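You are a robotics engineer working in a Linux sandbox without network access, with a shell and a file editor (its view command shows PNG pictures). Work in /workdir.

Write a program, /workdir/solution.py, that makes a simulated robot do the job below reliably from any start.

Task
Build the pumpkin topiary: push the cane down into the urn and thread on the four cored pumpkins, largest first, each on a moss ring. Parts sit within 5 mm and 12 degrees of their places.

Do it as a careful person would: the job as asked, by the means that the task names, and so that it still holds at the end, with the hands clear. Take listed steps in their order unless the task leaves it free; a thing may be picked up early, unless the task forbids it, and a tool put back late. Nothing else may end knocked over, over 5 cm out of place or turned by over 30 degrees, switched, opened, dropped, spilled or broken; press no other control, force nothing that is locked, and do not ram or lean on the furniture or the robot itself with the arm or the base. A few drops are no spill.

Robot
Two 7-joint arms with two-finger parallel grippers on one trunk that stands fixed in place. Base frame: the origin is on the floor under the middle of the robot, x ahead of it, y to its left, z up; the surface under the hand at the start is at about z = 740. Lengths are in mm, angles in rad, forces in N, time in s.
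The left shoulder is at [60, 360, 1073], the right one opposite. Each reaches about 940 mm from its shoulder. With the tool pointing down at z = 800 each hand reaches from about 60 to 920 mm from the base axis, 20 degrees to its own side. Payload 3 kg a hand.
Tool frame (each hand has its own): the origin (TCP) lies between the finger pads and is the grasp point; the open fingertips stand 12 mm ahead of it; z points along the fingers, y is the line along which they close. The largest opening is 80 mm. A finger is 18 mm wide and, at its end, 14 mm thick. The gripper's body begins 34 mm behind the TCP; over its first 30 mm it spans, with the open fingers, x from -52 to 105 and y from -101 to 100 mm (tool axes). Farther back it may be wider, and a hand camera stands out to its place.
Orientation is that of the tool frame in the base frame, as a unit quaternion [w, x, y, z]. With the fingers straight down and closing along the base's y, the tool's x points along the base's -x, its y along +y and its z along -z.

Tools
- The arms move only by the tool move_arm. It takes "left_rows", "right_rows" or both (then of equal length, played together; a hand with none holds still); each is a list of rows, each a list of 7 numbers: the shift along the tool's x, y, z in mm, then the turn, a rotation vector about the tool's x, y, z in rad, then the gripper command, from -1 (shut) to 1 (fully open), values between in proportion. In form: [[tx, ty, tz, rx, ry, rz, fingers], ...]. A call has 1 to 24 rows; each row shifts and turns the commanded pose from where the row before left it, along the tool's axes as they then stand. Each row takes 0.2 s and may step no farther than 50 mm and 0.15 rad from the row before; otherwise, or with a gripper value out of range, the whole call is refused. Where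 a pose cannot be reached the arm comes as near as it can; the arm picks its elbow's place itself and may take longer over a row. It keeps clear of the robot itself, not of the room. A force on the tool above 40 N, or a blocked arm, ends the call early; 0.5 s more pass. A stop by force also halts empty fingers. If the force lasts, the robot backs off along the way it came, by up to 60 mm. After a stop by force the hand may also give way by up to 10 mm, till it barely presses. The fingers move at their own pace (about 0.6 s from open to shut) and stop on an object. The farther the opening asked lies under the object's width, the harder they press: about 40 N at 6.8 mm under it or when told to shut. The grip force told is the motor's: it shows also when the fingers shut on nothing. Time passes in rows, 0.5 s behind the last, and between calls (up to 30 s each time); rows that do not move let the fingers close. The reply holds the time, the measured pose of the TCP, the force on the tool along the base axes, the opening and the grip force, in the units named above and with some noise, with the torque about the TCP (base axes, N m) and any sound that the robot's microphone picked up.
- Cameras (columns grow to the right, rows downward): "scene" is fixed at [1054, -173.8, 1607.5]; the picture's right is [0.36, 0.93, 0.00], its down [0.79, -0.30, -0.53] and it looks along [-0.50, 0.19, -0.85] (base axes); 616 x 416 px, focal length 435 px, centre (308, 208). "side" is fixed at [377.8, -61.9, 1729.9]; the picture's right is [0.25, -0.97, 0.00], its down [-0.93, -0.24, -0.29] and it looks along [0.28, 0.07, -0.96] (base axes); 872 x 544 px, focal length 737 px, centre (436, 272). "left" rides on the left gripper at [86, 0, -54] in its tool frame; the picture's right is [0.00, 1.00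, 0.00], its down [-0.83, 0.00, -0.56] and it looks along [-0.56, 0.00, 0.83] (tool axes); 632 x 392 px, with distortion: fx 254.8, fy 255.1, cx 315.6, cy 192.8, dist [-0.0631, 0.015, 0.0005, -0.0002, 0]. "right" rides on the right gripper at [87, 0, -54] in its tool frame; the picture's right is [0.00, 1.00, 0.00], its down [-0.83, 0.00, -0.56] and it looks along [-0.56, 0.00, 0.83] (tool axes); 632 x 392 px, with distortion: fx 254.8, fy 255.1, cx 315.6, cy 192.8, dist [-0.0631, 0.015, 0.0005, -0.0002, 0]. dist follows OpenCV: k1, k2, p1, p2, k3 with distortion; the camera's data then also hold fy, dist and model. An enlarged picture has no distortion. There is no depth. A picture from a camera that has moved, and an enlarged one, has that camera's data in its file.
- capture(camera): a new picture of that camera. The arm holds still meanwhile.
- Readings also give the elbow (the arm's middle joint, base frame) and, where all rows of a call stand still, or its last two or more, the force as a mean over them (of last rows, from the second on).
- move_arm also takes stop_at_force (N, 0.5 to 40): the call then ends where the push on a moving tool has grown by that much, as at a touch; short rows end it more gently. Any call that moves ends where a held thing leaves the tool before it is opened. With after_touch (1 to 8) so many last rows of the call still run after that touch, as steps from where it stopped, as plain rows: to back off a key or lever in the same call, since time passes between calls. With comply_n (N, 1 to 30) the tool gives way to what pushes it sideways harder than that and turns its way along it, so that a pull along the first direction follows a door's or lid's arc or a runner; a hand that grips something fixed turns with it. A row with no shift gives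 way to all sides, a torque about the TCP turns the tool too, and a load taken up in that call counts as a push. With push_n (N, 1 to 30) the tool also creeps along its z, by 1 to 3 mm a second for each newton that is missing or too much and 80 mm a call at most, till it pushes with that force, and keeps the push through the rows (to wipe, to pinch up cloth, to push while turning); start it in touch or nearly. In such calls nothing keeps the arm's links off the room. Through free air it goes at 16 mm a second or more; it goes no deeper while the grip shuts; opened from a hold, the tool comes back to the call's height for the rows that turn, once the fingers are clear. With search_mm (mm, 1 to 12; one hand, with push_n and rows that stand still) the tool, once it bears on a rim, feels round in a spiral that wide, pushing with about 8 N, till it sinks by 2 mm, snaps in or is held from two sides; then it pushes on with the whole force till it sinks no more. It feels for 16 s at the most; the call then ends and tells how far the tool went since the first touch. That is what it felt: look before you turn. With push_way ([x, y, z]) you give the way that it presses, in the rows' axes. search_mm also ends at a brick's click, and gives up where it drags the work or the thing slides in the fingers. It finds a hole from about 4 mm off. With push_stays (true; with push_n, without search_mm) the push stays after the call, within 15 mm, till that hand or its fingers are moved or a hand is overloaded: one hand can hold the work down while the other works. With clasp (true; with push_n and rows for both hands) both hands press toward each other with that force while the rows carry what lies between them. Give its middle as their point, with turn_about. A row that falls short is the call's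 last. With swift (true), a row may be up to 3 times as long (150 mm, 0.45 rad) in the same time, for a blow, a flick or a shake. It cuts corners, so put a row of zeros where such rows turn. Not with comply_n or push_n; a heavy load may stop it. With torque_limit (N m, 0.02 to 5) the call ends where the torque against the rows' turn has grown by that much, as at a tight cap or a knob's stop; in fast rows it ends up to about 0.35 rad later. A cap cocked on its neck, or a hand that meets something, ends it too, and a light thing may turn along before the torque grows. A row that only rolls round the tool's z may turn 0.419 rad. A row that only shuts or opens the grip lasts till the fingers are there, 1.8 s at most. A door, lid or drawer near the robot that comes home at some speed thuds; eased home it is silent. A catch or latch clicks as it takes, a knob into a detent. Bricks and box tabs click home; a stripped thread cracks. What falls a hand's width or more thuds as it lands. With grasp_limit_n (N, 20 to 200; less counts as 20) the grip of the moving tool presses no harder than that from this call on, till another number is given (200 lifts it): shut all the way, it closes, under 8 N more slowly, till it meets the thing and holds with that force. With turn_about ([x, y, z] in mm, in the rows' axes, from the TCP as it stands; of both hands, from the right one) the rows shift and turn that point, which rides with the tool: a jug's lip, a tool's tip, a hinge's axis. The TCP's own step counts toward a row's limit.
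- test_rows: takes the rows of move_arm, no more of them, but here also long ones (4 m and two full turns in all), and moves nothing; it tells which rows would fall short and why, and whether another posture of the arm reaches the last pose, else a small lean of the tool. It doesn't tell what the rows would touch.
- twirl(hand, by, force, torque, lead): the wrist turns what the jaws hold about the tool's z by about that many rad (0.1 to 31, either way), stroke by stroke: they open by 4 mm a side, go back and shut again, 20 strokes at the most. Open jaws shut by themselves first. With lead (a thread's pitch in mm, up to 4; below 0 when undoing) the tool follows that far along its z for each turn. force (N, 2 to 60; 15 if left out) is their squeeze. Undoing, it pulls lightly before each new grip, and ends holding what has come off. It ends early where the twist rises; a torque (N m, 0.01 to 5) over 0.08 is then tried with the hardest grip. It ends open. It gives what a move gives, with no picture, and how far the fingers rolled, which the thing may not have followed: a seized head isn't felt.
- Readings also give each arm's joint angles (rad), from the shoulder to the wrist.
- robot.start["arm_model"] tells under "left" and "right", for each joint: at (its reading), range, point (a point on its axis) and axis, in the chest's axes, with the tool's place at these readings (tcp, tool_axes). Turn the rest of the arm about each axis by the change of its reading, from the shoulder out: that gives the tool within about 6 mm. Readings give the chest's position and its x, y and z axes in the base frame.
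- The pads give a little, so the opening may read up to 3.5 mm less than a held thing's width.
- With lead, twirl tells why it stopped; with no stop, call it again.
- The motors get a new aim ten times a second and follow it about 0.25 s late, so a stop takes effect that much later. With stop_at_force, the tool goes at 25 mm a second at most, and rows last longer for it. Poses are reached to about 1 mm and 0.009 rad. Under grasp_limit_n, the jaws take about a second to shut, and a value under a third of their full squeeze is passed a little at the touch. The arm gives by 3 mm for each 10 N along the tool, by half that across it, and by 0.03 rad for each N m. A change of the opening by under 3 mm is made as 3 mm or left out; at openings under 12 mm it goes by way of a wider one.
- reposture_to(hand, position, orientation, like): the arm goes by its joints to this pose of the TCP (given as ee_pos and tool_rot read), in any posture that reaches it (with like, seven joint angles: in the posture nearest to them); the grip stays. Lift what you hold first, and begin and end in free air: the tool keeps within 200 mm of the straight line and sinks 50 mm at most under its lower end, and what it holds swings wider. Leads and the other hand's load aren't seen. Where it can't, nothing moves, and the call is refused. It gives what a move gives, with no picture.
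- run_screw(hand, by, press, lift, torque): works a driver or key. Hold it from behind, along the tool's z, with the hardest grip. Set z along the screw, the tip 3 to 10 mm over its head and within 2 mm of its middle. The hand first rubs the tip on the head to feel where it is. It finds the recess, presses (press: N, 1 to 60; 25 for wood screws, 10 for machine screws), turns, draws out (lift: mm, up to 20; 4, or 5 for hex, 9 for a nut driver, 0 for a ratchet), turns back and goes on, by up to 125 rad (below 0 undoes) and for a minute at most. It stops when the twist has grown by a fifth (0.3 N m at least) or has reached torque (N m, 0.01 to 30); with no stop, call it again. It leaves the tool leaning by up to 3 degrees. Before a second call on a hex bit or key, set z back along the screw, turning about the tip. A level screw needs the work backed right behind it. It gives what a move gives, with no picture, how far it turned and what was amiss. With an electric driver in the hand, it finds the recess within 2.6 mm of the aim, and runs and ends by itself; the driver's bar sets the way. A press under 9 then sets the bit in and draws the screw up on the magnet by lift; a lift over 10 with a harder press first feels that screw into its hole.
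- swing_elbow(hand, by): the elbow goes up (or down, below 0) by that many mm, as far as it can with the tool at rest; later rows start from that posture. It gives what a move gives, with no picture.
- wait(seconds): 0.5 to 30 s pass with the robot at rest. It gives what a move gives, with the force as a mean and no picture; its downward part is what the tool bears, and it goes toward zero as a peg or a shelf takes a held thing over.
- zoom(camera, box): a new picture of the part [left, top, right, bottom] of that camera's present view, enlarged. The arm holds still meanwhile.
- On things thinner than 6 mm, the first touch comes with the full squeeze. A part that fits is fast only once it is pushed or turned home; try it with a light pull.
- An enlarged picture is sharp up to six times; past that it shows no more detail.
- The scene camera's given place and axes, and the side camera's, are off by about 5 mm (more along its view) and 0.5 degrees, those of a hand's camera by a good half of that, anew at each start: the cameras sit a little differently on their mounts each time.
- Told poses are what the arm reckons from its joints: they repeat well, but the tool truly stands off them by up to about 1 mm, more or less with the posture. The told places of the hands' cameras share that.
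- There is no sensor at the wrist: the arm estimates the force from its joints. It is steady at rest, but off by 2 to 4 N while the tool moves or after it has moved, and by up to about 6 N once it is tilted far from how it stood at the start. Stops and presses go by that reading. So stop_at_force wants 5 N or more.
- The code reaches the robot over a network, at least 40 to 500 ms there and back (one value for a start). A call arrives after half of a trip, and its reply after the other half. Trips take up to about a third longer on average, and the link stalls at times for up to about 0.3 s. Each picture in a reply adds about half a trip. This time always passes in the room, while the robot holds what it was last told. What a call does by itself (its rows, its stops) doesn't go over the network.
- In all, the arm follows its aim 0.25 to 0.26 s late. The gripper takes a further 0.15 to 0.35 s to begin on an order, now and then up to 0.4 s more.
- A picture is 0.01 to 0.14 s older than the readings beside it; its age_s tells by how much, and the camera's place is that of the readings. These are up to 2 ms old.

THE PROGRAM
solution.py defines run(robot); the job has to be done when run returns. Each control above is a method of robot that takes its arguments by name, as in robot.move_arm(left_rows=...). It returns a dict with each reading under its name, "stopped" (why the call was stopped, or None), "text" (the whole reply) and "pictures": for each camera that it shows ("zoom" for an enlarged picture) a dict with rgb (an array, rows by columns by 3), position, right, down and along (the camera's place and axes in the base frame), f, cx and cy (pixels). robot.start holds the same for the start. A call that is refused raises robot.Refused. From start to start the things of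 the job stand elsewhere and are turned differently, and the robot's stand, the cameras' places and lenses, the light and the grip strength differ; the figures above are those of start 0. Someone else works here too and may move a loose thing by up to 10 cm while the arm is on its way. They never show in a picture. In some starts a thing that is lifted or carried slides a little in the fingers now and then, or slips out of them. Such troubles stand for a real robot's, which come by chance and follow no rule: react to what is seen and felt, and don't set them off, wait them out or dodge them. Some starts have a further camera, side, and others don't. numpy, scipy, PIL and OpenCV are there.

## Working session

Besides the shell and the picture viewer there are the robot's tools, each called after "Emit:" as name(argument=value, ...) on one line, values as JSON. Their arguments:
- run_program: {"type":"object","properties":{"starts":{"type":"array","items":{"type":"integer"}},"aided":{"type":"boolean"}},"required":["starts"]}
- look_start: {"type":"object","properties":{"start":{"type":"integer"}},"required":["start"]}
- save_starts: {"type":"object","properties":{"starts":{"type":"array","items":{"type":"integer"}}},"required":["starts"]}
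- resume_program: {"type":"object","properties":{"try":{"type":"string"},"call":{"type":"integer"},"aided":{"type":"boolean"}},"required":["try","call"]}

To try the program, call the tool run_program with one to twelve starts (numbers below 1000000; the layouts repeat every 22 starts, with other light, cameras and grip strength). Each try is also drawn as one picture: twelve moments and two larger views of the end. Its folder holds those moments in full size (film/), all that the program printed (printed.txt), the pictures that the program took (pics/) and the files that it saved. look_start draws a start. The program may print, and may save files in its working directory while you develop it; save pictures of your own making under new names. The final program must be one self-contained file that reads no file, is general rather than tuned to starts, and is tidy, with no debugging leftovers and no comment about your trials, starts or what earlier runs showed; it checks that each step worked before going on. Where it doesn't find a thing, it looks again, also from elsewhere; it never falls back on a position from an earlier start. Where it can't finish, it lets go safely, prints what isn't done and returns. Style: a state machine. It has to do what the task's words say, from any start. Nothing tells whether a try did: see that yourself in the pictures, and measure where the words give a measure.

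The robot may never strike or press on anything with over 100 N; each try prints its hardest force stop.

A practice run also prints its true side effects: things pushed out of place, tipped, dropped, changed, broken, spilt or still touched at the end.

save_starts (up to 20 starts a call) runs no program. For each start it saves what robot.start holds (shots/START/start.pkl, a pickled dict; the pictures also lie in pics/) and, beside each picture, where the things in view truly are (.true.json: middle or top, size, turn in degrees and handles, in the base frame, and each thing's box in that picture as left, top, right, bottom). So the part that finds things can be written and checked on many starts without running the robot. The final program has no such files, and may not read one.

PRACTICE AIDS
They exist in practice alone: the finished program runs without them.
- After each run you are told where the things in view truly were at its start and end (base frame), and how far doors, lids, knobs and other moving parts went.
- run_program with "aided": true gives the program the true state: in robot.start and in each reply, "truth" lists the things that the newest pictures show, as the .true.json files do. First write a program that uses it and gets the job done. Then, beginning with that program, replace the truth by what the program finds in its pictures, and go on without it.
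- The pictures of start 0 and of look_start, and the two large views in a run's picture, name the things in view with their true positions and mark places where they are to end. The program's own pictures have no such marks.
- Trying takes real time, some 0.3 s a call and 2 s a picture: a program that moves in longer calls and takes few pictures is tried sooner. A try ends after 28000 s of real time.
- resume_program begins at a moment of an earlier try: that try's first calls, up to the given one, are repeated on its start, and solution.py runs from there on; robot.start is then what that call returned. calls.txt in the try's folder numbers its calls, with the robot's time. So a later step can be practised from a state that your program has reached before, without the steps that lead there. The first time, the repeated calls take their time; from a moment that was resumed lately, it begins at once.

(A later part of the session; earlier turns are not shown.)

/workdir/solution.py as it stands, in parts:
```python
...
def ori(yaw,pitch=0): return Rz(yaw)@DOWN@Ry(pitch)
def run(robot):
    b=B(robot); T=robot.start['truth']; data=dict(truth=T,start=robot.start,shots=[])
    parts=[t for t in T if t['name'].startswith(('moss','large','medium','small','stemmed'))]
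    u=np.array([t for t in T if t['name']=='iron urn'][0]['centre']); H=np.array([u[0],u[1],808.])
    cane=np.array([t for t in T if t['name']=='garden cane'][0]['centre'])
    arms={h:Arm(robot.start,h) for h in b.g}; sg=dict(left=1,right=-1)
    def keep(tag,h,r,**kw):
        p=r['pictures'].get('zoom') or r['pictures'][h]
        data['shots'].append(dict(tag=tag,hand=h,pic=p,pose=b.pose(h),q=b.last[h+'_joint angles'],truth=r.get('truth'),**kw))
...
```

Emit:
run_program(starts=[18,2], aided=true)

```text
start 18: the program ran to its end; ended at 89 s after 83 calls; force stops 0; side effects: none; picture: runs/011_start18/film.png
truly, at the start (base frame, mm): iron urn middle [761.0, -152.0, 782.0], turned -179.0 degrees; moss ring middle [765.0, 212.0, 755.0], turned -2.0 degrees; large cored pumpkin middle [717.0, -44.0, 771.0], turned 164.0 degrees; moss ring middle [670.0, -133.0, 759.0], turned -176.0 degrees; medium cored pumpkin middle [782.0, 118.0, 769.0], turned -103.0 degrees; moss ring middle [861.0, -259.0, 755.0], turned 91.0 degrees; small cored pumpkin middle [669.0, 260.0, 756.0], turned -43.0 degrees; moss ring middle [575.0, -228.0, 757.0], turned -103.0 degrees; stemmed cored pumpkin middle [702.0, 35.0, 771.0], turned -171.0 degrees; garden cane middle [615.0, -60.0, 768.0], turned 155.0 degrees; topiary board middle [715.0, -60.0, 754.0], turned -90.0 degrees; folded blue t-shirt middle [763.0, -463.0, 771.0], turned -89.0 degrees; folded blue t-shirt middle [761.0, -460.0, 750.0], turned -91.0 degrees
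truly, at the end (base frame, mm): iron urn middle [761.0, -152.0, 782.0], turned -179.0 degrees; moss ring middle [765.0, 212.0, 755.0], turned -2.0 degrees; large cored pumpkin middle [717.0, -44.0, 771.0], turned 164.0 degrees; moss ring middle [670.0, -133.0, 759.0], turned -176.0 degrees; medium cored pumpkin middle [782.0, 118.0, 769.0], turned -103.0 degrees; moss ring middle [861.0, -259.0, 755.0], turned 91.0 degrees; small cored pumpkin middle [669.0, 260.0, 756.0], turned -43.0 degrees; moss ring middle [575.0, -228.0, 757.0], turned -103.0 degrees; stemmed cored pumpkin middle [702.0, 35.0, 771.0], turned -171.0 degrees; garden cane middle [615.0, -60.0, 768.0], turned 155.0 degrees
0.4 -0.6] ang 0.0024 F [-0.3, 0.3, -0.2] w 80.0 t 34.3 
left go [ 635.9  366.8 1020. ] err [-0.3 -0.6 -0.5] ang 0.0029 F [-0.7, 0.5, -0.8] w 80.0 t 36.8 
left go [ 612.2  -31.6 1020. ] err [0.1 0.  0.2] ang 0.0051 F [-1.5, 1.0, 0.7] w 80.0 t 39.3 
left go [ 702.6  146.8 1020. ] err [-0.3 -0.4 -0.4] ang 0.0031 F [-0.4, -0.1, -1.0] w 80.0 t 41.1 
joints [0.106, 0.45, 0.257, 1.593, -0.124, 1.115, -0.073]
left go [ 330.  360. 1130.] err [ 1.1  0.3 -0.3] ang 0.0075 F [-0.7, 0.4, -0.9] w 80.0 t 44.6 
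right go [ 590. -200. 1080.] err [-0.5  1.   0.3] ang 0.0045 F [-0.9, 0.5, 1.8] w 80.0 t 46.5 
right go [ 648.7 -185.3 1014. ] err [-0.5  1.1  0.5] ang 0.007 F [1.6, 1.1, 0.1] w 80.0 t 48.4 
right go [ 613.7 -138.1 1014. ] err [-0.7  0.6  0.4] ang 0.0047 F [1.9, 0.7, -1.6] w 80.0 t 50.0 
right go [ 645.1 -244.  1014. ] err [-0.2  0.6  0.2] ang 0.0046 F [1.5, 1.7, 0.0] w 80.0 t 52.8 
right go [ 585.2 -204.2  899.9] err [-0.2  0.5  0.3] ang 0.0031 F [1.7, 1.3, -0.3] w 80.0 t 54.7 
right go [ 752.9 -170.6  911.5] err [-0.1  1.1  0.8] ang 0.0059 F [2.6, 2.1, 0.9] w 80.0 t 56.6 
right go [ 744.1 -140.8  911.5] err [-0.4  1.4  0.6] ang 0.0065 F [0.5, 0.2, 1.2] w 80.0 t 59.9 
right go [ 779.2 -146.6  958.9] err [-0.3  1.   0.4] ang 0.0072 F [-0.9, -0.3, -0.3] w 80.0 t 62.0 
right go [ 640.5 -150.1  983.8] err [-0.3  0.7  0.7] ang 0.0047 F [4.4, 0.3, -0.5] w 80.0 t 64.3 
right go [ 661.1 -219.3  983.8] err [-0.1  1.2  0.6] ang 0.0088 F [-1.5, -0.8, 1.3] w 80.0 t 68.0 
right go [ 661.  -218.1 1030. ] err [-0.8  1.2  0.2] ang 0.0075 F [1.6, 1.6, -1.3] w 80.0 t 70.8 
right go [ 658.  -244.2 1020. ] err [-0.5  0.9  0. ] ang 0.0089 F [3.2, 1.7, -1.3] w 80.0 t 71.9 
right go [ 588.3  -56.7 1020. ] err [-1.5  0.6  0.4] ang 0.0036 F [1.5, 0.7, -1.3] w 80.0 t 73.7 
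right go [ 823.9 -364.5 1020. ] err [ 0.1  1.5 -0.2] ang 0.008 F [1.8, -0.1, 0.5] w 80.0 t 76.3 
right go [ 798.9 -166.  1020. ] err [-0.2  0.3  1. ] ang 0.0064 F [-0.1, 0.4, 1.1] w 80.0 t 78.0 
right go [ 551.4 -337.3 1020. ] err [1.1 1.5 0.2] ang 0.0071 F [-0.3, 0.5, -0.8] w 80.0 t 80.8 
right go [ 501.7 -143.5 1020. ] err [ 0.2 -0.5  0.6] ang 0.0055 F [2.1, 2.2, -1.2] w 80.0 t 83.3 
right go [ 585. -110. 1020.] err [-0.4 -0.3  0.1] ang 0.0063 F [2.4, -0.3, 0.6] w 80.0 t 84.5 
right go [ 585.  -10. 1020.] err [-1.  -0.1  0.8] ang 0.0075 F [1.6, 2.1, -1.1] w 80.0 t 86.0 
joints [0.358, 0.3, 0.253, 1.812, -0.087, 1.044, 0.641]
right go [ 330. -360. 1130.] err [ 1.1 -0.9 -0.1] ang 0.0082 F [-0.1, 0.2, -0.5] w 80.0 t 88.7

start 2: the program ran to its end; ended at 130 s after 89 calls; force stops 0; side effects: none; picture: runs/011_start2/film.png
truly, at the start (base frame, mm): iron urn middle [741.0, -70.0, 782.0], turned 87.0 degrees; moss ring middle [671.0, 127.0, 759.0], turned -166.0 degrees; large cored pumpkin middle [667.0, -183.0, 771.0], turned -81.0 degrees; moss ring middle [685.0, 65.0, 759.0], turned -90.0 degrees; medium cored pumpkin middle [564.0, 131.0, 762.0], turned -9.0 degrees; moss ring middle [602.0, -305.0, 759.0], turned 6.0 degrees; small cored pumpkin middle [596.0, 213.0, 761.0], turned 66.0 degrees; moss ring middle [757.0, 36.0, 759.0], turned 133.0 degrees; stemmed cored pumpkin middle [830.0, 8.0, 771.0], turned 174.0 degrees; garden cane middle [615.0, -60.0, 768.0], turned 172.0 degrees; index card middle [836.0, 590.0, 881.0], turned -90.0 degrees; folded blue t-shirt middle [763.0, -463.0, 771.0], turned -89.0 degrees; topiary board middle [715.0, -60.0, 754.0], turned -90.0 degrees; folded blue t-shirt middle [761.0,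 -460.0, 750.0], turned -91.0 degrees
truly, at the end (base frame, mm): iron urn middle [741.0, -70.0, 782.0], turned 87.0 degrees; moss ring middle [671.0, 127.0, 759.0], turned -166.0 degrees; large cored pumpkin middle [667.0, -183.0, 771.0], turned -81.0 degrees; moss ring middle [685.0, 65.0, 759.0], turned -90.0 degrees; medium cored pumpkin middle [564.0, 131.0, 762.0], turned -9.0 degrees; moss ring middle [602.0, -305.0, 759.0], turned 6.0 degrees; small cored pumpkin middle [596.0, 213.0, 761.0], turned 66.0 degrees; moss ring middle [757.0, 36.0, 759.0], turned 133.0 degrees; stemmed cored pumpkin middle [830.0, 8.0, 771.0], turned 174.0 degrees; garden cane middle [615.0, -60.0, 768.0], turned 172.0 degrees
.1 -1. ] ang 0.0066 F [-1.4, -0.3, -1.3] w 80.0 t 55.8 
left go [ 574.2  322.7 1020. ] err [-0.7 -1.7 -0.2] ang 0.0046 F [0.4, -0.6, -0.7] w 80.0 t 58.9 
left go [ 669.5  -33.6 1020. ] err [ 0.2 -0.8  0.1] ang 0.0104 F [0.5, 1.1, -0.2] w 80.0 t 62.0 
left go [ 753.8  147.8 1020. ] err [-0.7 -0.6  0. ] ang 0.0034 F [-1.3, 0.8, -1.2] w 80.0 t 64.5 
left go [ 729.3  -55.9 1020. ] err [ 0.7  0.9 -0.5] ang 0.006 F [-0.5, -1.3, -0.5] w 80.0 t 67.7 
left go [ 812.5  126.  1020. ] err [ 0.   1.4 -0.2] ang 0.0044 F [-1.3, -0.2, 0.7] w 80.0 t 70.2 
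joints [0.229, 1.014, 0.195, 0.634, -0.168, 1.504, -0.084]
left go [ 330.  360. 1130.] err [-0.2 -0.6  1.7] ang 0.004 F [-0.4, -0.4, -1.6] w 80.0 t 75.2 
right go [ 590. -200. 1080.] err [-0.9 -0.9  1.3] ang 0.002 F [0.3, -0.5, 1.8] w 80.0 t 78.2 
right go [ 633.2 -115.9 1014. ] err [-1.1  0.7  0.3] ang 0.0056 F [-1.4, -1.7, 0.4] w 80.0 t 82.8 
right go [ 593.   -72.9 1014. ] err [-1.1  0.2  0.4] ang 0.0029 F [0.3, 0.2, 0.7] w 80.0 t 85.2 
right go [ 636.3 -174.6 1014. ] err [-0.6  0.5  0.5] ang 0.007 F [-0.4, 0.2, 0.9] w 80.0 t 88.5 
right go [ 572.3 -141.9  899.9] err [-0.7  1.   1. ] ang 0.0035 F [-0.3, 1.2, 0.4] w 80.0 t 91.0 
right go [735.1 -89.4 911.5] err [-0.7  1.2  0.4] ang 0.0094 F [-1.9, -0.8, 1.0] w 80.0 t 93.2 
right go [722.9 -60.8 911.5] err [-0.3  0.7  0.3] ang 0.0045 F [-2.1, -0.9, 2.0] w 80.0 t 97.5 
right go [758.5 -62.6 958.9] err [-0.9  0.9  0.7] ang 0.0075 F [-0.1, -1.9, 0.0] w 80.0 t 100.2 
right go [621.1 -81.8 983.8] err [-0.8  0.1  0.1] ang 0.0046 F [1.8, -1.0, 1.3] w 80.0 t 103.2 
right go [ 649.4 -148.3  983.8] err [-0.3  1.2  1. ] ang 0.011 F [-2.4, 0.1, 1.0] w 80.0 t 107.5 
right go [ 649.1 -147.1 1030. ] err [-0.8  1.2  0.9] ang 0.0028 F [-1.4, -0.8, 1.3] w 80.0 t 111.0 
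right go [ 647. -293. 1020.] err [0.  0.7 1. ] ang 0.0059 F [1.0, -1.5, 1.1] w 80.0 t 112.6 
right go [ 591. -101. 1020.] err [-1.3  1.2  0.3] ang 0.0042 F [-0.8, -1.0, 0.2] w 80.0 t 115.0 
right go [ 562.4 -409.5 1020. ] err [0.1 2.2 1.1] ang 0.0082 F [0.5, -0.8, 1.4] w 80.0 t 118.5 
right go [ 542.2 -210.6 1020. ] err [ 0.1 -0.4  0.6] ang 0.0053 F [0.3, -2.2, 0.4] w 80.0 t 121.5 
right go [ 585. -110. 1020.] err [-0.4 -0.1  0.7] ang 0.006 F [-0.2, -2.3, 0.1] w 80.0 t 123.5 
right go [ 585.  -10. 1020.] err [-1.2 -0.7  1. ] ang 0.0035 F [-1.4, -2.3, 2.5] w 80.0 t 125.4 
joints [0.358, 0.298, 0.253, 1.812, -0.086, 1.044, 0.642]
right go [ 330. -360. 1130.] err [ 1.  -0.3  1.5] ang 0.0045 F [-0.3, -1.2, 0.4] w 80.0 t 129.5
```

```bash
cd /workdir; ls runs; ls -la runs/*_start2/; sed -n 3p runs/*_start2/printed.txt | cut -c1-1500
```

```text
002_start1
004_start18
005_start18
006_start12
007_start12
008_start12
009_start12
010_start12
011_start18
011_start2
total 37084
drwxr-xr-x  4 agent agent     4096 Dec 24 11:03 .
drwxr-xr-x 12 agent agent     4096 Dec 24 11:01 ..
-rw-r--r--  1 agent agent     1526 Jan  1  1970 calls.txt
-rw-r--r--  1 agent agent 36260376 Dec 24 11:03 data.pkl
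drwxr-xr-x  2 agent agent     4096 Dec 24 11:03 film
-rw-r--r--  1 agent agent  1671887 Jan  1  1970 film.png
drwxr-xr-x  2 agent agent     4096 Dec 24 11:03 pics
-rw-r--r--  1 agent agent     6151 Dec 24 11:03 printed.txt
-rw-r--r--  1 agent agent     7976 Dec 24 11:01 solution.py
{'stopped': None, 'text': 'left hand would fall short: row 2 (row 2: the arm is stretched; short by 312.0 mm and 0.0 rad; no clear posture reaches the last pose from here)', 'left hand would fall short': 'row 2 (row 2: the arm is stretched; short by 312.0 mm and 0.0 rad; no clear posture reaches the last pose from here)', 'truth': [{'name': 'iron urn', 'centre': [741.0, -70.0, 782.0], 'size': [96.0, 96.0, 60.0], 'yaw': 87.0, 'tilt': 0, 'foot_top_z': [752.0, 812.0]}, {'name': 'moss ring', 'centre': [671.0, 127.0, 759.0], 'size': [46.0, 44.0, 15.0], 'yaw': -166.0, 'tilt': 0, 'foot_top_z': [752.0, 767.0]}, {'name': 'large cored pumpkin', 'centre': [667.0, -183.0, 771.0], 'size': [60.0, 60.0, 39.0], 'yaw': -81.0, 'tilt': 0, 'foot_top_z': [752.0, 791.0]}, {'name': 'moss ring', 'centre': [685.0, 65.0, 759.0], 'size': [46.0, 44.0, 15.0], 'yaw': -90.0, 'tilt': 0, 'foot_top_z': [752.0, 767.0]}, {'name': 'medium cored pumpkin', 'centre': [564.0, 131.0, 762.0], 'size': [53.0, 53.0, 35.0], 'yaw': -9.0, 'tilt': 34, 'foot_top_z': [731.0, 793.0]}, {'name': 'moss ring', 'centre': [602.0, -305.0, 759.0], 'size': [46.0, 44.0, 15.0], 'yaw': 6.0, 'tilt': 0, 'foot_top_z': [752.0, 767.0]}, {'name': 'small cored pumpkin', 'centre': [596.0, 213.0, 761.0], 'size': [46.0, 46.0, 31.0], 'yaw': 66.0, 'tilt': 47, 'foot_top_z': [730.0, 792.0]}, {'name': 'moss ring', 'centre': [757.0, 36.0, 759.0], 'size': [46.0, 44.0, 15.0], 'yaw': 133.0, 'tilt': 0, 'foot_top_z': [752.0, 767.0]}, {'name': 'stemmed cored pu
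```

```bash
cd /workdir; df -h . | tail -1
sed -i "s/^def run(robot):/def run(robot):\n    import sys; sys.stdout=open('log.txt','w')/" solution.py; cp solution.py tools/collect.py
python3 - <<'E'
import pickle,numpy as np,cv2
d=pickle.load(open('/workdir/runs/011_start2/data.pkl','rb'))
ims=[]
for s in d['shots'][:16]:
    p=s['pic']; print(s['tag'],p['rgb'].shape,p.get('box'),p['f'],p['cx'],p['cy'],p['along'],np.round(s['pose'][1]@[-.56,0,.83],3))
    if s['tag'].startswith('surv') or len(ims)<6: ims.append(cv2.resize(p['rgb'],(632,392))[:,:,::-1])
cv2.imwrite('/workdir/view/a.png',np.vstack([np.hstack(ims[:3]),np.hstack(ims[3:6])]))
E
```

```text
/dev/vda        252G  1.8G   80G   3% /
survey (392, 632, 3) None 254.8 315.6 192.8 [ 5.627e-01 -3.000e-04 -8.267e-01] [ 0.56  -0.001 -0.83 ]
surveyzoom (389, 632, 3) None 472.7 568.5 383.3 [ 5.625e-01 -2.000e-04 -8.268e-01] [ 0.56  -0.001 -0.83 ]
surveyzoom (389, 632, 3) None 475.3 569.3 150.7 [ 5.625e-01 -2.000e-04 -8.268e-01] [ 0.56  -0.001 -0.83 ]
surveyzoom (389, 632, 3) None 472.3 63.3 383.3 [ 5.625e-01 -2.000e-04 -8.268e-01] [ 0.56  -0.001 -0.83 ]
surveyzoom (389, 632, 3) None 474.9 62.5 150.8 [ 5.626e-01 -2.000e-04 -8.267e-01] [ 0.56  -0.001 -0.83 ]
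calib (389, 632, 3) [272, 168, 357, 253] 1164.1 320.9 113.3 [ 0.4775 -0.3004 -0.8257] [ 0.474 -0.299 -0.83 ]
calib (389, 632, 3) [161, 132, 254, 224] 1053.8 771.6 257.7 [ 0.5607  0.0731 -0.8248] [ 0.558  0.073 -0.828]
calib (389, 632, 3) [377, 132, 470, 225] 1041.3 -133.9 255.0 [ 0.1752 -0.5349 -0.8265] [ 0.172 -0.533 -0.83 ]
calib (389, 632, 3) [241, 119, 388, 266] 668.4 318.9 195.5 [ 0.535   0.1704 -0.8276] [ 0.529  0.173 -0.832]
calib (389, 632, 3) [241, 120, 389, 268] 664.2 317.4 191.5 [ 0.0756 -0.5557 -0.828 ] [ 0.073 -0.553 -0.832]
calib (389, 632, 3) [230, 0, 398, 138] 681.2 320.4 536.1 [ 0.6875 -0.4315 -0.5842] [ 0.687 -0.43  -0.587]
calib (389, 632, 3) [339, 159, 436, 256] 1007.1 27.3 135.7 [-0.0227 -0.562  -0.8269] [-0.024 -0.559 -0.83 ]
calib (389, 632, 3) [194, 158, 291, 255] 1007.1 609.1 139.5 [ 0.4981  0.262  -0.8266] [ 0.495  0.263 -0.83 ]
part (389, 632, 3) [352, 107, 428, 182] 1295.7 -68.2 444.5 [ 0.5259 -0.196  -0.8276] [ 0.523 -0.199 -0.83 ]
part (389, 632, 3) [202, 108, 278, 183] 1295.7 706.0 439.1 [ 0.5258 -0.1962 -0.8277] [ 0.522 -0.197 -0.832]
part (389, 632, 3) [352, 108, 427, 183] 1295.7 -65.5 439.1 [ 0.5073 -0.2386 -0.8281] [ 0.506 -0.234 -0.832]
```

View /workdir/view/a.png

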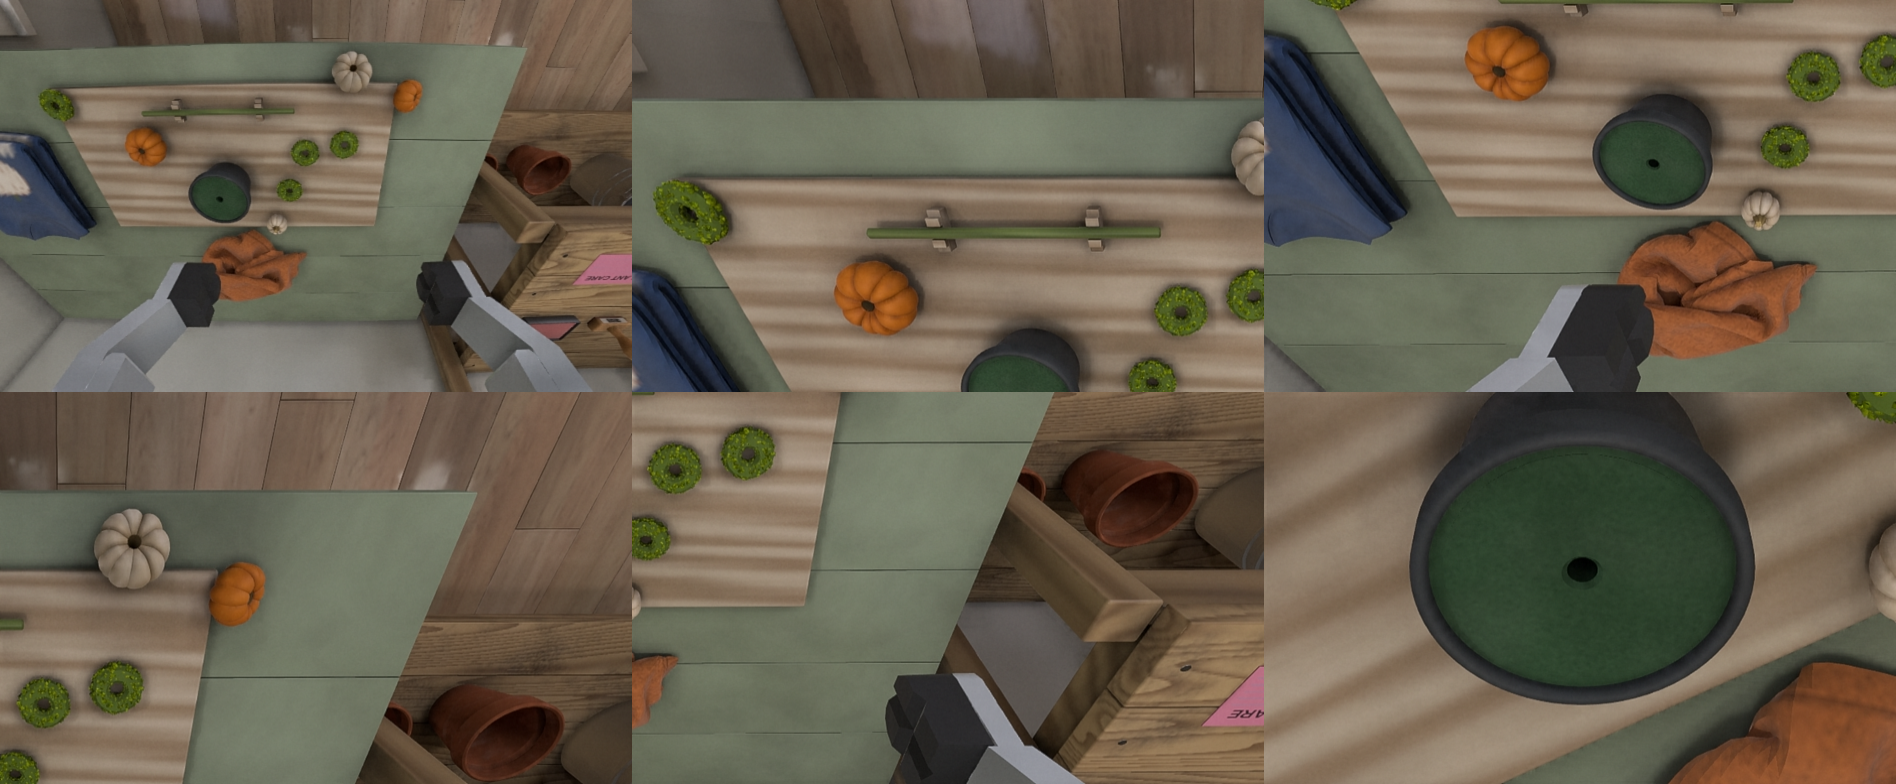

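Emit:
run_program(starts=[100,3,25,48,50,8,80,14,59,42,109,11], aided=true)

```text
start 100: the program ran to its end; ended at 102 s after 89 calls; force stops 0; side effects: none; picture: runs/012_start100/film.png
truly, at the start (base frame, mm): iron urn middle [754.0, -19.0, 782.0], turned -91.0 degrees; moss ring middle [682.0, 82.0, 759.0], turned -99.0 degrees; large cored pumpkin middle [723.0, -227.0, 771.0], turned 74.0 degrees; moss ring middle [831.0, 192.0, 759.0], turned 101.0 degrees; medium cored pumpkin middle [823.0, 93.0, 769.0], turned -151.0 degrees; moss ring middle [595.0, 174.0, 759.0], turned -51.0 degrees; small cored pumpkin middle [755.0, 236.0, 767.0], turned -155.0 degrees; moss ring middle [611.0, -232.0, 759.0], turned -141.0 degrees; stemmed cored pumpkin middle [823.0, -115.0, 771.0], turned -169.0 degrees; garden cane middle [614.0, -18.0, 768.0], turned 179.0 degrees; folded blue t-shirt middle [763.0, -413.0, 771.0], turned -89.0 degrees; folded blue t-shirt middle [761.0, -410.0, 750.0], turned -91.0 degrees; topiary board middle [714.0, -19.0, 754.0], turned -91.0 degrees
truly, at the end (base frame, mm): iron urn middle [754.0, -19.0, 782.0], turned -91.0 degrees; moss ring middle [682.0, 82.0, 759.0], turned -99.0 degrees; large cored pumpkin middle [723.0, -227.0, 771.0], turned 74.0 degrees; moss ring middle [831.0, 192.0, 759.0], turned 101.0 degrees; medium cored pumpkin middle [823.0, 93.0, 769.0], turned -151.0 degrees; moss ring middle [595.0, 174.0, 759.0], turned -51.0 degrees; small cored pumpkin middle [755.0, 236.0, 767.0], turned -155.0 degrees; moss ring middle [611.0, -232.0, 759.0], turned -141.0 degrees; stemmed cored pumpkin middle [823.0, -115.0, 771.0], turned -169.0 degrees; garden cane middle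 [614.0, -18.0, 768.0], turned 179.0 degrees

start 3: the program ran to its end; ended at 107 s after 83 calls; force stops 0; side effects: none; picture: runs/012_start3/film.png
truly, at the start (base frame, mm): iron urn middle [782.0, 183.0, 782.0], turned 173.0 degrees; moss ring middle [821.0, 311.0, 759.0], turned -177.0 degrees; large cored pumpkin middle [580.0, -130.0, 771.0], turned 107.0 degrees; moss ring middle [783.0, 45.0, 759.0], turned 41.0 degrees; medium cored pumpkin middle [564.0, 304.0, 763.0], turned -126.0 degrees; moss ring middle [856.0, -136.0, 756.0], turned -106.0 degrees; small cored pumpkin middle [731.0, 347.0, 767.0], turned -138.0 degrees; moss ring middle [814.0, -59.0, 759.0], turned 54.0 degrees; stemmed cored pumpkin middle [669.0, 47.0, 771.0], turned 175.0 degrees; garden cane middle [612.0, 102.0, 768.0], turned -162.0 degrees; topiary board middle [712.0, 102.0, 754.0], turned -90.0 degrees
truly, at the end (base frame, mm): iron urn middle [782.0, 183.0, 782.0], turned 173.0 degrees; moss ring middle [821.0, 311.0, 759.0], turned -177.0 degrees; large cored pumpkin middle [580.0, -130.0, 771.0], turned 107.0 degrees; moss ring middle [783.0, 45.0, 759.0], turned 41.0 degrees; medium cored pumpkin middle [564.0, 304.0, 763.0], turned -126.0 degrees; moss ring middle [856.0, -136.0, 756.0], turned -106.0 degrees; small cored pumpkin middle [731.0, 347.0, 767.0], turned -138.0 degrees; moss ring middle [814.0, -59.0, 759.0], turned 54.0 degrees; stemmed cored pumpkin middle [669.0, 47.0, 771.0], turned 175.0 degrees; garden cane middle [612.0, 102.0, 768.0], turned -162.0 degrees

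start 25: the program ran to its end; ended at 101 s after 83 calls; force stops 0; side effects: none; picture: runs/012_start25/film.png
truly, at the start (base frame, mm): iron urn middle [782.0, 183.0, 782.0], turned 173.0 degrees; moss ring middle [821.0, 311.0, 759.0], turned -177.0 degrees; large cored pumpkin middle [580.0, -130.0, 771.0], turned 107.0 degrees; moss ring middle [783.0, 45.0, 759.0], turned 41.0 degrees; medium cored pumpkin middle [564.0, 304.0, 763.0], turned -126.0 degrees; moss ring middle [856.0, -136.0, 756.0], turned -106.0 degrees; small cored pumpkin middle [731.0, 347.0, 767.0], turned -138.0 degrees; moss ring middle [814.0, -59.0, 759.0], turned 54.0 degrees; stemmed cored pumpkin middle [669.0, 47.0, 771.0], turned 175.0 degrees; garden cane middle [612.0, 102.0, 768.0], turned -162.0 degrees
truly, at the end (base frame, mm): iron urn middle [782.0, 183.0, 782.0], turned 173.0 degrees; moss ring middle [821.0, 311.0, 759.0], turned -177.0 degrees; large cored pumpkin middle [580.0, -130.0, 771.0], turned 107.0 degrees; moss ring middle [783.0, 45.0, 759.0], turned 41.0 degrees; medium cored pumpkin middle [564.0, 304.0, 763.0], turned -126.0 degrees; moss ring middle [856.0, -136.0, 756.0], turned -106.0 degrees; small cored pumpkin middle [731.0, 347.0, 767.0], turned -138.0 degrees; moss ring middle [814.0, -59.0, 759.0], turned 54.0 degrees; stemmed cored pumpkin middle [669.0, 47.0, 771.0], turned 175.0 degrees; garden cane middle [612.0, 102.0, 768.0], turned -162.0 degrees

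start 48: the program ran to its end; ended at 118 s after 89 calls; force stops 0; side effects: none; picture: runs/012_start48/film.png
truly, at the start (base frame, mm): iron urn middle [748.0, -56.0, 782.0], turned -88.0 degrees; moss ring middle [614.0, 186.0, 759.0], turned -91.0 degrees; large cored pumpkin middle [844.0, -285.0, 771.0], turned -111.0 degrees; moss ring middle [630.0, 91.0, 759.0], turned -75.0 degrees; medium cored pumpkin middle [805.0, 95.0, 769.0], turned 43.0 degrees; moss ring middle [575.0, -236.0, 758.0], turned -77.0 degrees; small cored pumpkin middle [707.0, 172.0, 767.0], turned -155.0 degrees; moss ring middle [661.0, -81.0, 759.0], turned -164.0 degrees; stemmed cored pumpkin middle [810.0, -153.0, 771.0], turned -14.0 degrees; garden cane middle [608.0, -62.0, 768.0], turned -179.0 degrees; topiary board middle [708.0, -58.0, 754.0], turned -88.0 degrees; folded blue t-shirt middle [763.0, -463.0, 771.0], turned -89.0 degrees; folded blue t-shirt middle [761.0, -460.0, 750.0], turned -91.0 degrees
truly, at the end (base frame, mm): iron urn middle [748.0, -56.0, 782.0], turned -88.0 degrees; moss ring middle [614.0, 186.0, 759.0], turned -91.0 degrees; large cored pumpkin middle [844.0, -285.0, 771.0], turned -111.0 degrees; moss ring middle [630.0, 91.0, 759.0], turned -75.0 degrees; medium cored pumpkin middle [805.0, 95.0, 769.0], turned 43.0 degrees; moss ring middle [575.0, -236.0, 758.0], turned -77.0 degrees; small cored pumpkin middle [707.0, 172.0, 767.0], turned -155.0 degrees; moss ring middle [661.0, -81.0, 759.0], turned -164.0 degrees; stemmed cored pumpkin middle [810.0, -153.0, 771.0], turned -14.0 degrees; garden cane middle [608.0, -62.0, 768.0], turned -179.0 degrees

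start 50: the program ran to its end; ended at 123 s after 89 calls; force stops 0; side effects: none; picture: runs/012_start50/film.png
truly, at the start (base frame, mm): iron urn middle [755.0, 40.0, 782.0], turned -90.0 degrees; moss ring middle [711.0, 272.0, 759.0], turned -107.0 degrees; large cored pumpkin middle [732.0, -163.0, 771.0], turned -13.0 degrees; moss ring middle [674.0, 151.0, 759.0], turned -72.0 degrees; medium cored pumpkin middle [785.0, 155.0, 769.0], turned -50.0 degrees; moss ring middle [771.0, -46.0, 759.0], turned -169.0 degrees; small cored pumpkin middle [782.0, 242.0, 767.0], turned -10.0 degrees; moss ring middle [856.0, -201.0, 757.0], turned -90.0 degrees; stemmed cored pumpkin middle [561.0, -135.0, 761.0], turned -46.0 degrees; garden cane middle [615.0, 40.0, 768.0], turned 179.0 degrees; folded blue t-shirt middle [763.0, -363.0, 771.0], turned -89.0 degrees; folded blue t-shirt middle [761.0, -360.0, 750.0], turned -91.0 degrees; topiary board middle [715.0, 40.0, 754.0], turned -90.0 degrees
truly, at the end (base frame, mm): iron urn middle [755.0, 40.0, 782.0], turned -90.0 degrees; moss ring middle [711.0, 272.0, 759.0], turned -107.0 degrees; large cored pumpkin middle [732.0, -163.0, 771.0], turned -13.0 degrees; moss ring middle [674.0, 151.0, 759.0], turned -72.0 degrees; medium cored pumpkin middle [785.0, 155.0, 769.0], turned -50.0 degrees; moss ring middle [771.0, -46.0, 759.0], turned -169.0 degrees; small cored pumpkin middle [782.0, 242.0, 767.0], turned -10.0 degrees; moss ring middle [856.0, -201.0, 757.0], turned -90.0 degrees; stemmed cored pumpkin middle [561.0, -135.0, 761.0], turned -46.0 degrees; garden cane middle [615.0, 40.0, 768.0], turned 179.0 degrees

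start 8: the program ran to its end; ended at 117 s after 85 calls; force stops 0; side effects: none; picture: runs/012_start8/film.png
truly, at the start (base frame, mm): iron urn middle [782.0, 68.0, 782.0], turned -86.0 degrees; moss ring middle [670.0, 182.0, 759.0], turned 178.0 degrees; large cored pumpkin middle [743.0, -125.0, 771.0], turned 12.0 degrees; moss ring middle [744.0, -28.0, 759.0], turned 40.0 degrees; medium cored pumpkin middle [561.0, 344.0, 761.0], turned 18.0 degrees; moss ring middle [573.0, 123.0, 756.0], turned 94.0 degrees; small cored pumpkin middle [795.0, 268.0, 767.0], turned 0.0 degrees; moss ring middle [568.0, 53.0, 755.0], turned 12.0 degrees; stemmed cored pumpkin middle [777.0, 188.0, 771.0], turned 110.0 degrees; garden cane middle [615.0, 90.0, 768.0], turned 174.0 degrees; folded blue t-shirt middle [763.0, -313.0, 771.0], turned -89.0 degrees; folded blue t-shirt middle [761.0, -310.0, 750.0], turned -91.0 degrees; topiary board middle [715.0, 90.0, 754.0], turned -90.0 degrees
truly, at the end (base frame, mm): iron urn middle [782.0, 68.0, 782.0], turned -86.0 degrees; moss ring middle [670.0, 182.0, 759.0], turned 178.0 degrees; large cored pumpkin middle [743.0, -125.0, 771.0], turned 12.0 degrees; moss ring middle [744.0, -28.0, 759.0], turned 40.0 degrees; medium cored pumpkin middle [561.0, 344.0, 761.0], turned 18.0 degrees; moss ring middle [573.0, 123.0, 756.0], turned 94.0 degrees; small cored pumpkin middle [795.0, 268.0, 767.0], turned 0.0 degrees; moss ring middle [568.0, 53.0, 755.0], turned 12.0 degrees; stemmed cored pumpkin middle [777.0, 188.0, 771.0], turned 110.0 degrees; garden cane middle [615.0, 90.0, 768.0], turned 174.0 degrees

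start 80: the program ran to its end; ended at 116 s after 85 calls; force stops 0; side effects: none; picture: runs/012_start80/film.png
truly, at the start (base frame, mm): iron urn middle [747.0, 111.0, 782.0], turned -91.0 degrees; moss ring middle [797.0, 359.0, 759.0], turned 102.0 degrees; large cored pumpkin middle [853.0, -90.0, 766.0], turned -94.0 degrees; moss ring middle [652.0, 281.0, 759.0], turned -23.0 degrees; medium cored pumpkin middle [778.0, 209.0, 769.0], turned -81.0 degrees; moss ring middle [601.0, -37.0, 759.0], turned 165.0 degrees; small cored pumpkin middle [579.0, 305.0, 767.0], turned -18.0 degrees; moss ring middle [593.0, -101.0, 759.0], turned 7.0 degrees; stemmed cored pumpkin middle [732.0, 21.0, 771.0], turned -147.0 degrees; garden cane middle [607.0, 113.0, 768.0], turned -180.0 degrees; folded blue t-shirt middle [763.0, -313.0, 771.0], turned -89.0 degrees; folded blue t-shirt middle [761.0, -310.0, 750.0], turned -91.0 degrees; topiary board middle [707.0, 112.0, 754.0], turned -91.0 degrees
truly, at the end (base frame, mm): iron urn middle [747.0, 111.0, 782.0], turned -91.0 degrees; moss ring middle [797.0, 359.0, 759.0], turned 102.0 degrees; large cored pumpkin middle [853.0, -90.0, 766.0], turned -94.0 degrees; moss ring middle [652.0, 281.0, 759.0], turned -23.0 degrees; medium cored pumpkin middle [778.0, 209.0, 769.0], turned -81.0 degrees; moss ring middle [601.0, -37.0, 759.0], turned 165.0 degrees; small cored pumpkin middle [579.0, 305.0, 767.0], turned -18.0 degrees; moss ring middle [593.0, -101.0, 759.0], turned 7.0 degrees; stemmed cored pumpkin middle [732.0, 21.0, 771.0], turned -147.0 degrees; garden cane middle [607.0, 113.0, 768.0], turned -180.0 degrees

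start 14: the program ran to its end; ended at 99 s after 85 calls; force stops 0; side effects: none; picture: runs/012_start14/film.png
truly, at the start (base frame, mm): iron urn middle [747.0, 111.0, 782.0], turned -91.0 degrees; moss ring middle [797.0, 359.0, 759.0], turned 102.0 degrees; large cored pumpkin middle [853.0, -90.0, 766.0], turned -94.0 degrees; moss ring middle [652.0, 281.0, 759.0], turned -23.0 degrees; medium cored pumpkin middle [778.0, 209.0, 769.0], turned -81.0 degrees; moss ring middle [601.0, -37.0, 759.0], turned 165.0 degrees; small cored pumpkin middle [579.0, 305.0, 767.0], turned -18.0 degrees; moss ring middle [593.0, -101.0, 759.0], turned 7.0 degrees; stemmed cored pumpkin middle [732.0, 21.0, 771.0], turned -147.0 degrees; garden cane middle [607.0, 113.0, 768.0], turned -180.0 degrees; topiary board middle [707.0, 112.0, 754.0], turned -91.0 degrees; folded blue t-shirt middle [763.0, -313.0, 771.0], turned -89.0 degrees; folded blue t-shirt middle [761.0, -310.0, 750.0], turned -91.0 degrees
truly, at the end (base frame, mm): iron urn middle [747.0, 111.0, 782.0], turned -91.0 degrees; moss ring middle [797.0, 359.0, 759.0], turned 102.0 degrees; large cored pumpkin middle [853.0, -90.0, 766.0], turned -94.0 degrees; moss ring middle [652.0, 281.0, 759.0], turned -23.0 degrees; medium cored pumpkin middle [778.0, 209.0, 769.0], turned -81.0 degrees; moss ring middle [601.0, -37.0, 759.0], turned 165.0 degrees; small cored pumpkin middle [579.0, 305.0, 767.0], turned -18.0 degrees; moss ring middle [593.0, -101.0, 759.0], turned 7.0 degrees; stemmed cored pumpkin middle [732.0, 21.0, 771.0], turned -147.0 degrees; garden cane middle [607.0, 113.0, 768.0], turned -180.0 degrees

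start 59: the program ran to its end; ended at 99 s after 85 calls; force stops 0; side effects: none; picture: runs/012_start59/film.png
truly, at the start (base frame, mm): iron urn middle [748.0, 107.0, 782.0], turned -86.0 degrees; moss ring middle [585.0, 274.0, 759.0], turned 3.0 degrees; large cored pumpkin middle [871.0, -77.0, 765.0], turned 101.0 degrees; moss ring middle [644.0, 217.0, 759.0], turned -167.0 degrees; medium cored pumpkin middle [774.0, 3.0, 769.0], turned -119.0 degrees; moss ring middle [751.0, 205.0, 759.0], turned -25.0 degrees; small cored pumpkin middle [774.0, 323.0, 767.0], turned -61.0 degrees; moss ring middle [764.0, -126.0, 759.0], turned 30.0 degrees; stemmed cored pumpkin middle [642.0, -114.0, 771.0], turned -161.0 degrees; garden cane middle [608.0, 98.0, 768.0], turned -178.0 degrees; folded blue t-shirt middle [763.0, -313.0, 771.0], turned -89.0 degrees; folded blue t-shirt middle [761.0, -310.0, 750.0], turned -91.0 degrees
truly, at the end (base frame, mm): iron urn middle [748.0, 107.0, 782.0], turned -86.0 degrees; moss ring middle [585.0, 274.0, 759.0], turned 3.0 degrees; large cored pumpkin middle [871.0, -77.0, 765.0], turned 101.0 degrees; moss ring middle [644.0, 217.0, 759.0], turned -167.0 degrees; medium cored pumpkin middle [774.0, 3.0, 769.0], turned -119.0 degrees; moss ring middle [751.0, 205.0, 759.0], turned -25.0 degrees; small cored pumpkin middle [774.0, 323.0, 767.0], turned -61.0 degrees; moss ring middle [764.0, -126.0, 759.0], turned 30.0 degrees; stemmed cored pumpkin middle [642.0, -114.0, 771.0], turned -161.0 degrees; garden cane middle [608.0, 98.0, 768.0], turned -178.0 degrees

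start 42: the program ran to its end; ended at 104 s after 89 calls; force stops 0; side effects: none; picture: runs/012_start42/film.png
truly, at the start (base frame, mm): iron urn middle [691.0, -92.0, 782.0], turned 92.0 degrees; moss ring middle [774.0, 183.0, 759.0], turned 2.0 degrees; large cored pumpkin middle [757.0, -292.0, 771.0], turned -32.0 degrees; moss ring middle [568.0, 93.0, 757.0], turned -138.0 degrees; medium cored pumpkin middle [722.0, 47.0, 769.0], turned -126.0 degrees; moss ring middle [593.0, -249.0, 759.0], turned 48.0 degrees; small cored pumpkin middle [645.0, 217.0, 758.0], turned -62.0 degrees; moss ring middle [793.0, -56.0, 759.0], turned 63.0 degrees; stemmed cored pumpkin middle [799.0, 60.0, 771.0], turned -15.0 degrees; garden cane middle [612.0, -62.0, 768.0], turned 29.0 degrees; topiary board middle [712.0, -60.0, 754.0], turned -89.0 degrees
truly, at the end (base frame, mm): iron urn middle [691.0, -92.0, 782.0], turned 92.0 degrees; moss ring middle [774.0, 183.0, 759.0], turned 2.0 degrees; large cored pumpkin middle [757.0, -292.0, 771.0], turned -32.0 degrees; moss ring middle [568.0, 93.0, 757.0], turned -138.0 degrees; medium cored pumpkin middle [722.0, 47.0, 769.0], turned -126.0 degrees; moss ring middle [593.0, -249.0, 759.0], turned 48.0 degrees; small cored pumpkin middle [645.0, 217.0, 758.0], turned -62.0 degrees; moss ring middle [793.0, -56.0, 759.0], turned 63.0 degrees; stemmed cored pumpkin middle [799.0, 60.0, 771.0], turned -15.0 degrees; garden cane middle [612.0, -62.0, 768.0], turned 29.0 degrees

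start 109: the program ran to its end; ended at 112 s after 85 calls; force stops 0; side effects: none; picture: runs/012_start109/film.png
truly, at the start (base frame, mm): iron urn middle [791.0, -65.0, 782.0], turned -88.0 degrees; moss ring middle [733.0, 192.0, 759.0], turned 104.0 degrees; large cored pumpkin middle [759.0, -225.0, 771.0], turned 166.0 degrees; moss ring middle [573.0, 182.0, 759.0], turned -169.0 degrees; medium cored pumpkin middle [817.0, 64.0, 769.0], turned 84.0 degrees; moss ring middle [691.0, 33.0, 759.0], turned -124.0 degrees; small cored pumpkin middle [831.0, 195.0, 767.0], turned 66.0 degrees; moss ring middle [639.0, -259.0, 759.0], turned -25.0 degrees; stemmed cored pumpkin middle [659.0, -111.0, 771.0], turned -83.0 degrees; garden cane middle [613.0, -55.0, 768.0], turned 179.0 degrees; folded blue t-shirt middle [763.0, -463.0, 771.0], turned -89.0 degrees; folded blue t-shirt middle [761.0, -460.0, 750.0], turned -91.0 degrees; topiary board middle [713.0, -52.0, 754.0], turned -88.0 degrees; index card middle [836.0, 590.0, 881.0], turned -90.0 degrees
truly, at the end (base frame, mm): iron urn middle [791.0, -65.0, 782.0], turned -88.0 degrees; moss ring middle [733.0, 192.0, 759.0], turned 104.0 degrees; large cored pumpkin middle [759.0, -225.0, 771.0], turned 166.0 degrees; moss ring middle [573.0, 182.0, 759.0], turned -169.0 degrees; medium cored pumpkin middle [817.0, 64.0, 769.0], turned 84.0 degrees; moss ring middle [691.0, 33.0, 759.0], turned -124.0 degrees; small cored pumpkin middle [831.0, 195.0, 767.0], turned 66.0 degrees; moss ring middle [639.0, -259.0, 759.0], turned -25.0 degrees; stemmed cored pumpkin middle [659.0, -111.0, 771.0], turned -83.0 degrees; garden cane middle [613.0, -55.0, 768.0], turned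 179.0 degrees

start 11: the program ran to its end; ended at 121 s after 89 calls; force stops 0; side effects: none; picture: runs/012_start11/film.png
truly, at the start (base frame, mm): iron urn middle [729.0, 96.0, 782.0], turned -49.0 degrees; moss ring middle [672.0, 223.0, 759.0], turned -165.0 degrees; large cored pumpkin middle [690.0, -140.0, 771.0], turned 139.0 degrees; moss ring middle [590.0, 273.0, 759.0], turned -105.0 degrees; medium cored pumpkin middle [822.0, 242.0, 769.0], turned -85.0 degrees; moss ring middle [572.0, 38.0, 756.0], turned 90.0 degrees; small cored pumpkin middle [749.0, 336.0, 767.0], turned -18.0 degrees; moss ring middle [861.0, -117.0, 755.0], turned 124.0 degrees; stemmed cored pumpkin middle [725.0, -28.0, 771.0], turned -133.0 degrees; garden cane middle [615.0, 90.0, 768.0], turned -176.0 degrees; folded blue t-shirt middle [763.0, -313.0, 771.0], turned -89.0 degrees; folded blue t-shirt middle [761.0, -310.0, 750.0], turned -91.0 degrees; topiary board middle [715.0, 90.0, 754.0], turned -90.0 degrees
truly, at the end (base frame, mm): iron urn middle [729.0, 96.0, 782.0], turned -49.0 degrees; moss ring middle [672.0, 223.0, 759.0], turned -165.0 degrees; large cored pumpkin middle [690.0, -140.0, 771.0], turned 139.0 degrees; moss ring middle [590.0, 273.0, 759.0], turned -105.0 degrees; medium cored pumpkin middle [822.0, 242.0, 769.0], turned -85.0 degrees; moss ring middle [572.0, 38.0, 756.0], turned 90.0 degrees; small cored pumpkin middle [749.0, 336.0, 767.0], turned -18.0 degrees; moss ring middle [861.0, -117.0, 755.0], turned 124.0 degrees; stemmed cored pumpkin middle [725.0, -28.0, 771.0], turned -133.0 degrees; garden cane middle [615.0, 90.0, 768.0], turned -176.0 degrees
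```

```bash
cd /workdir; ls runs/*/data.pkl | wc -l
```

```text
14
```

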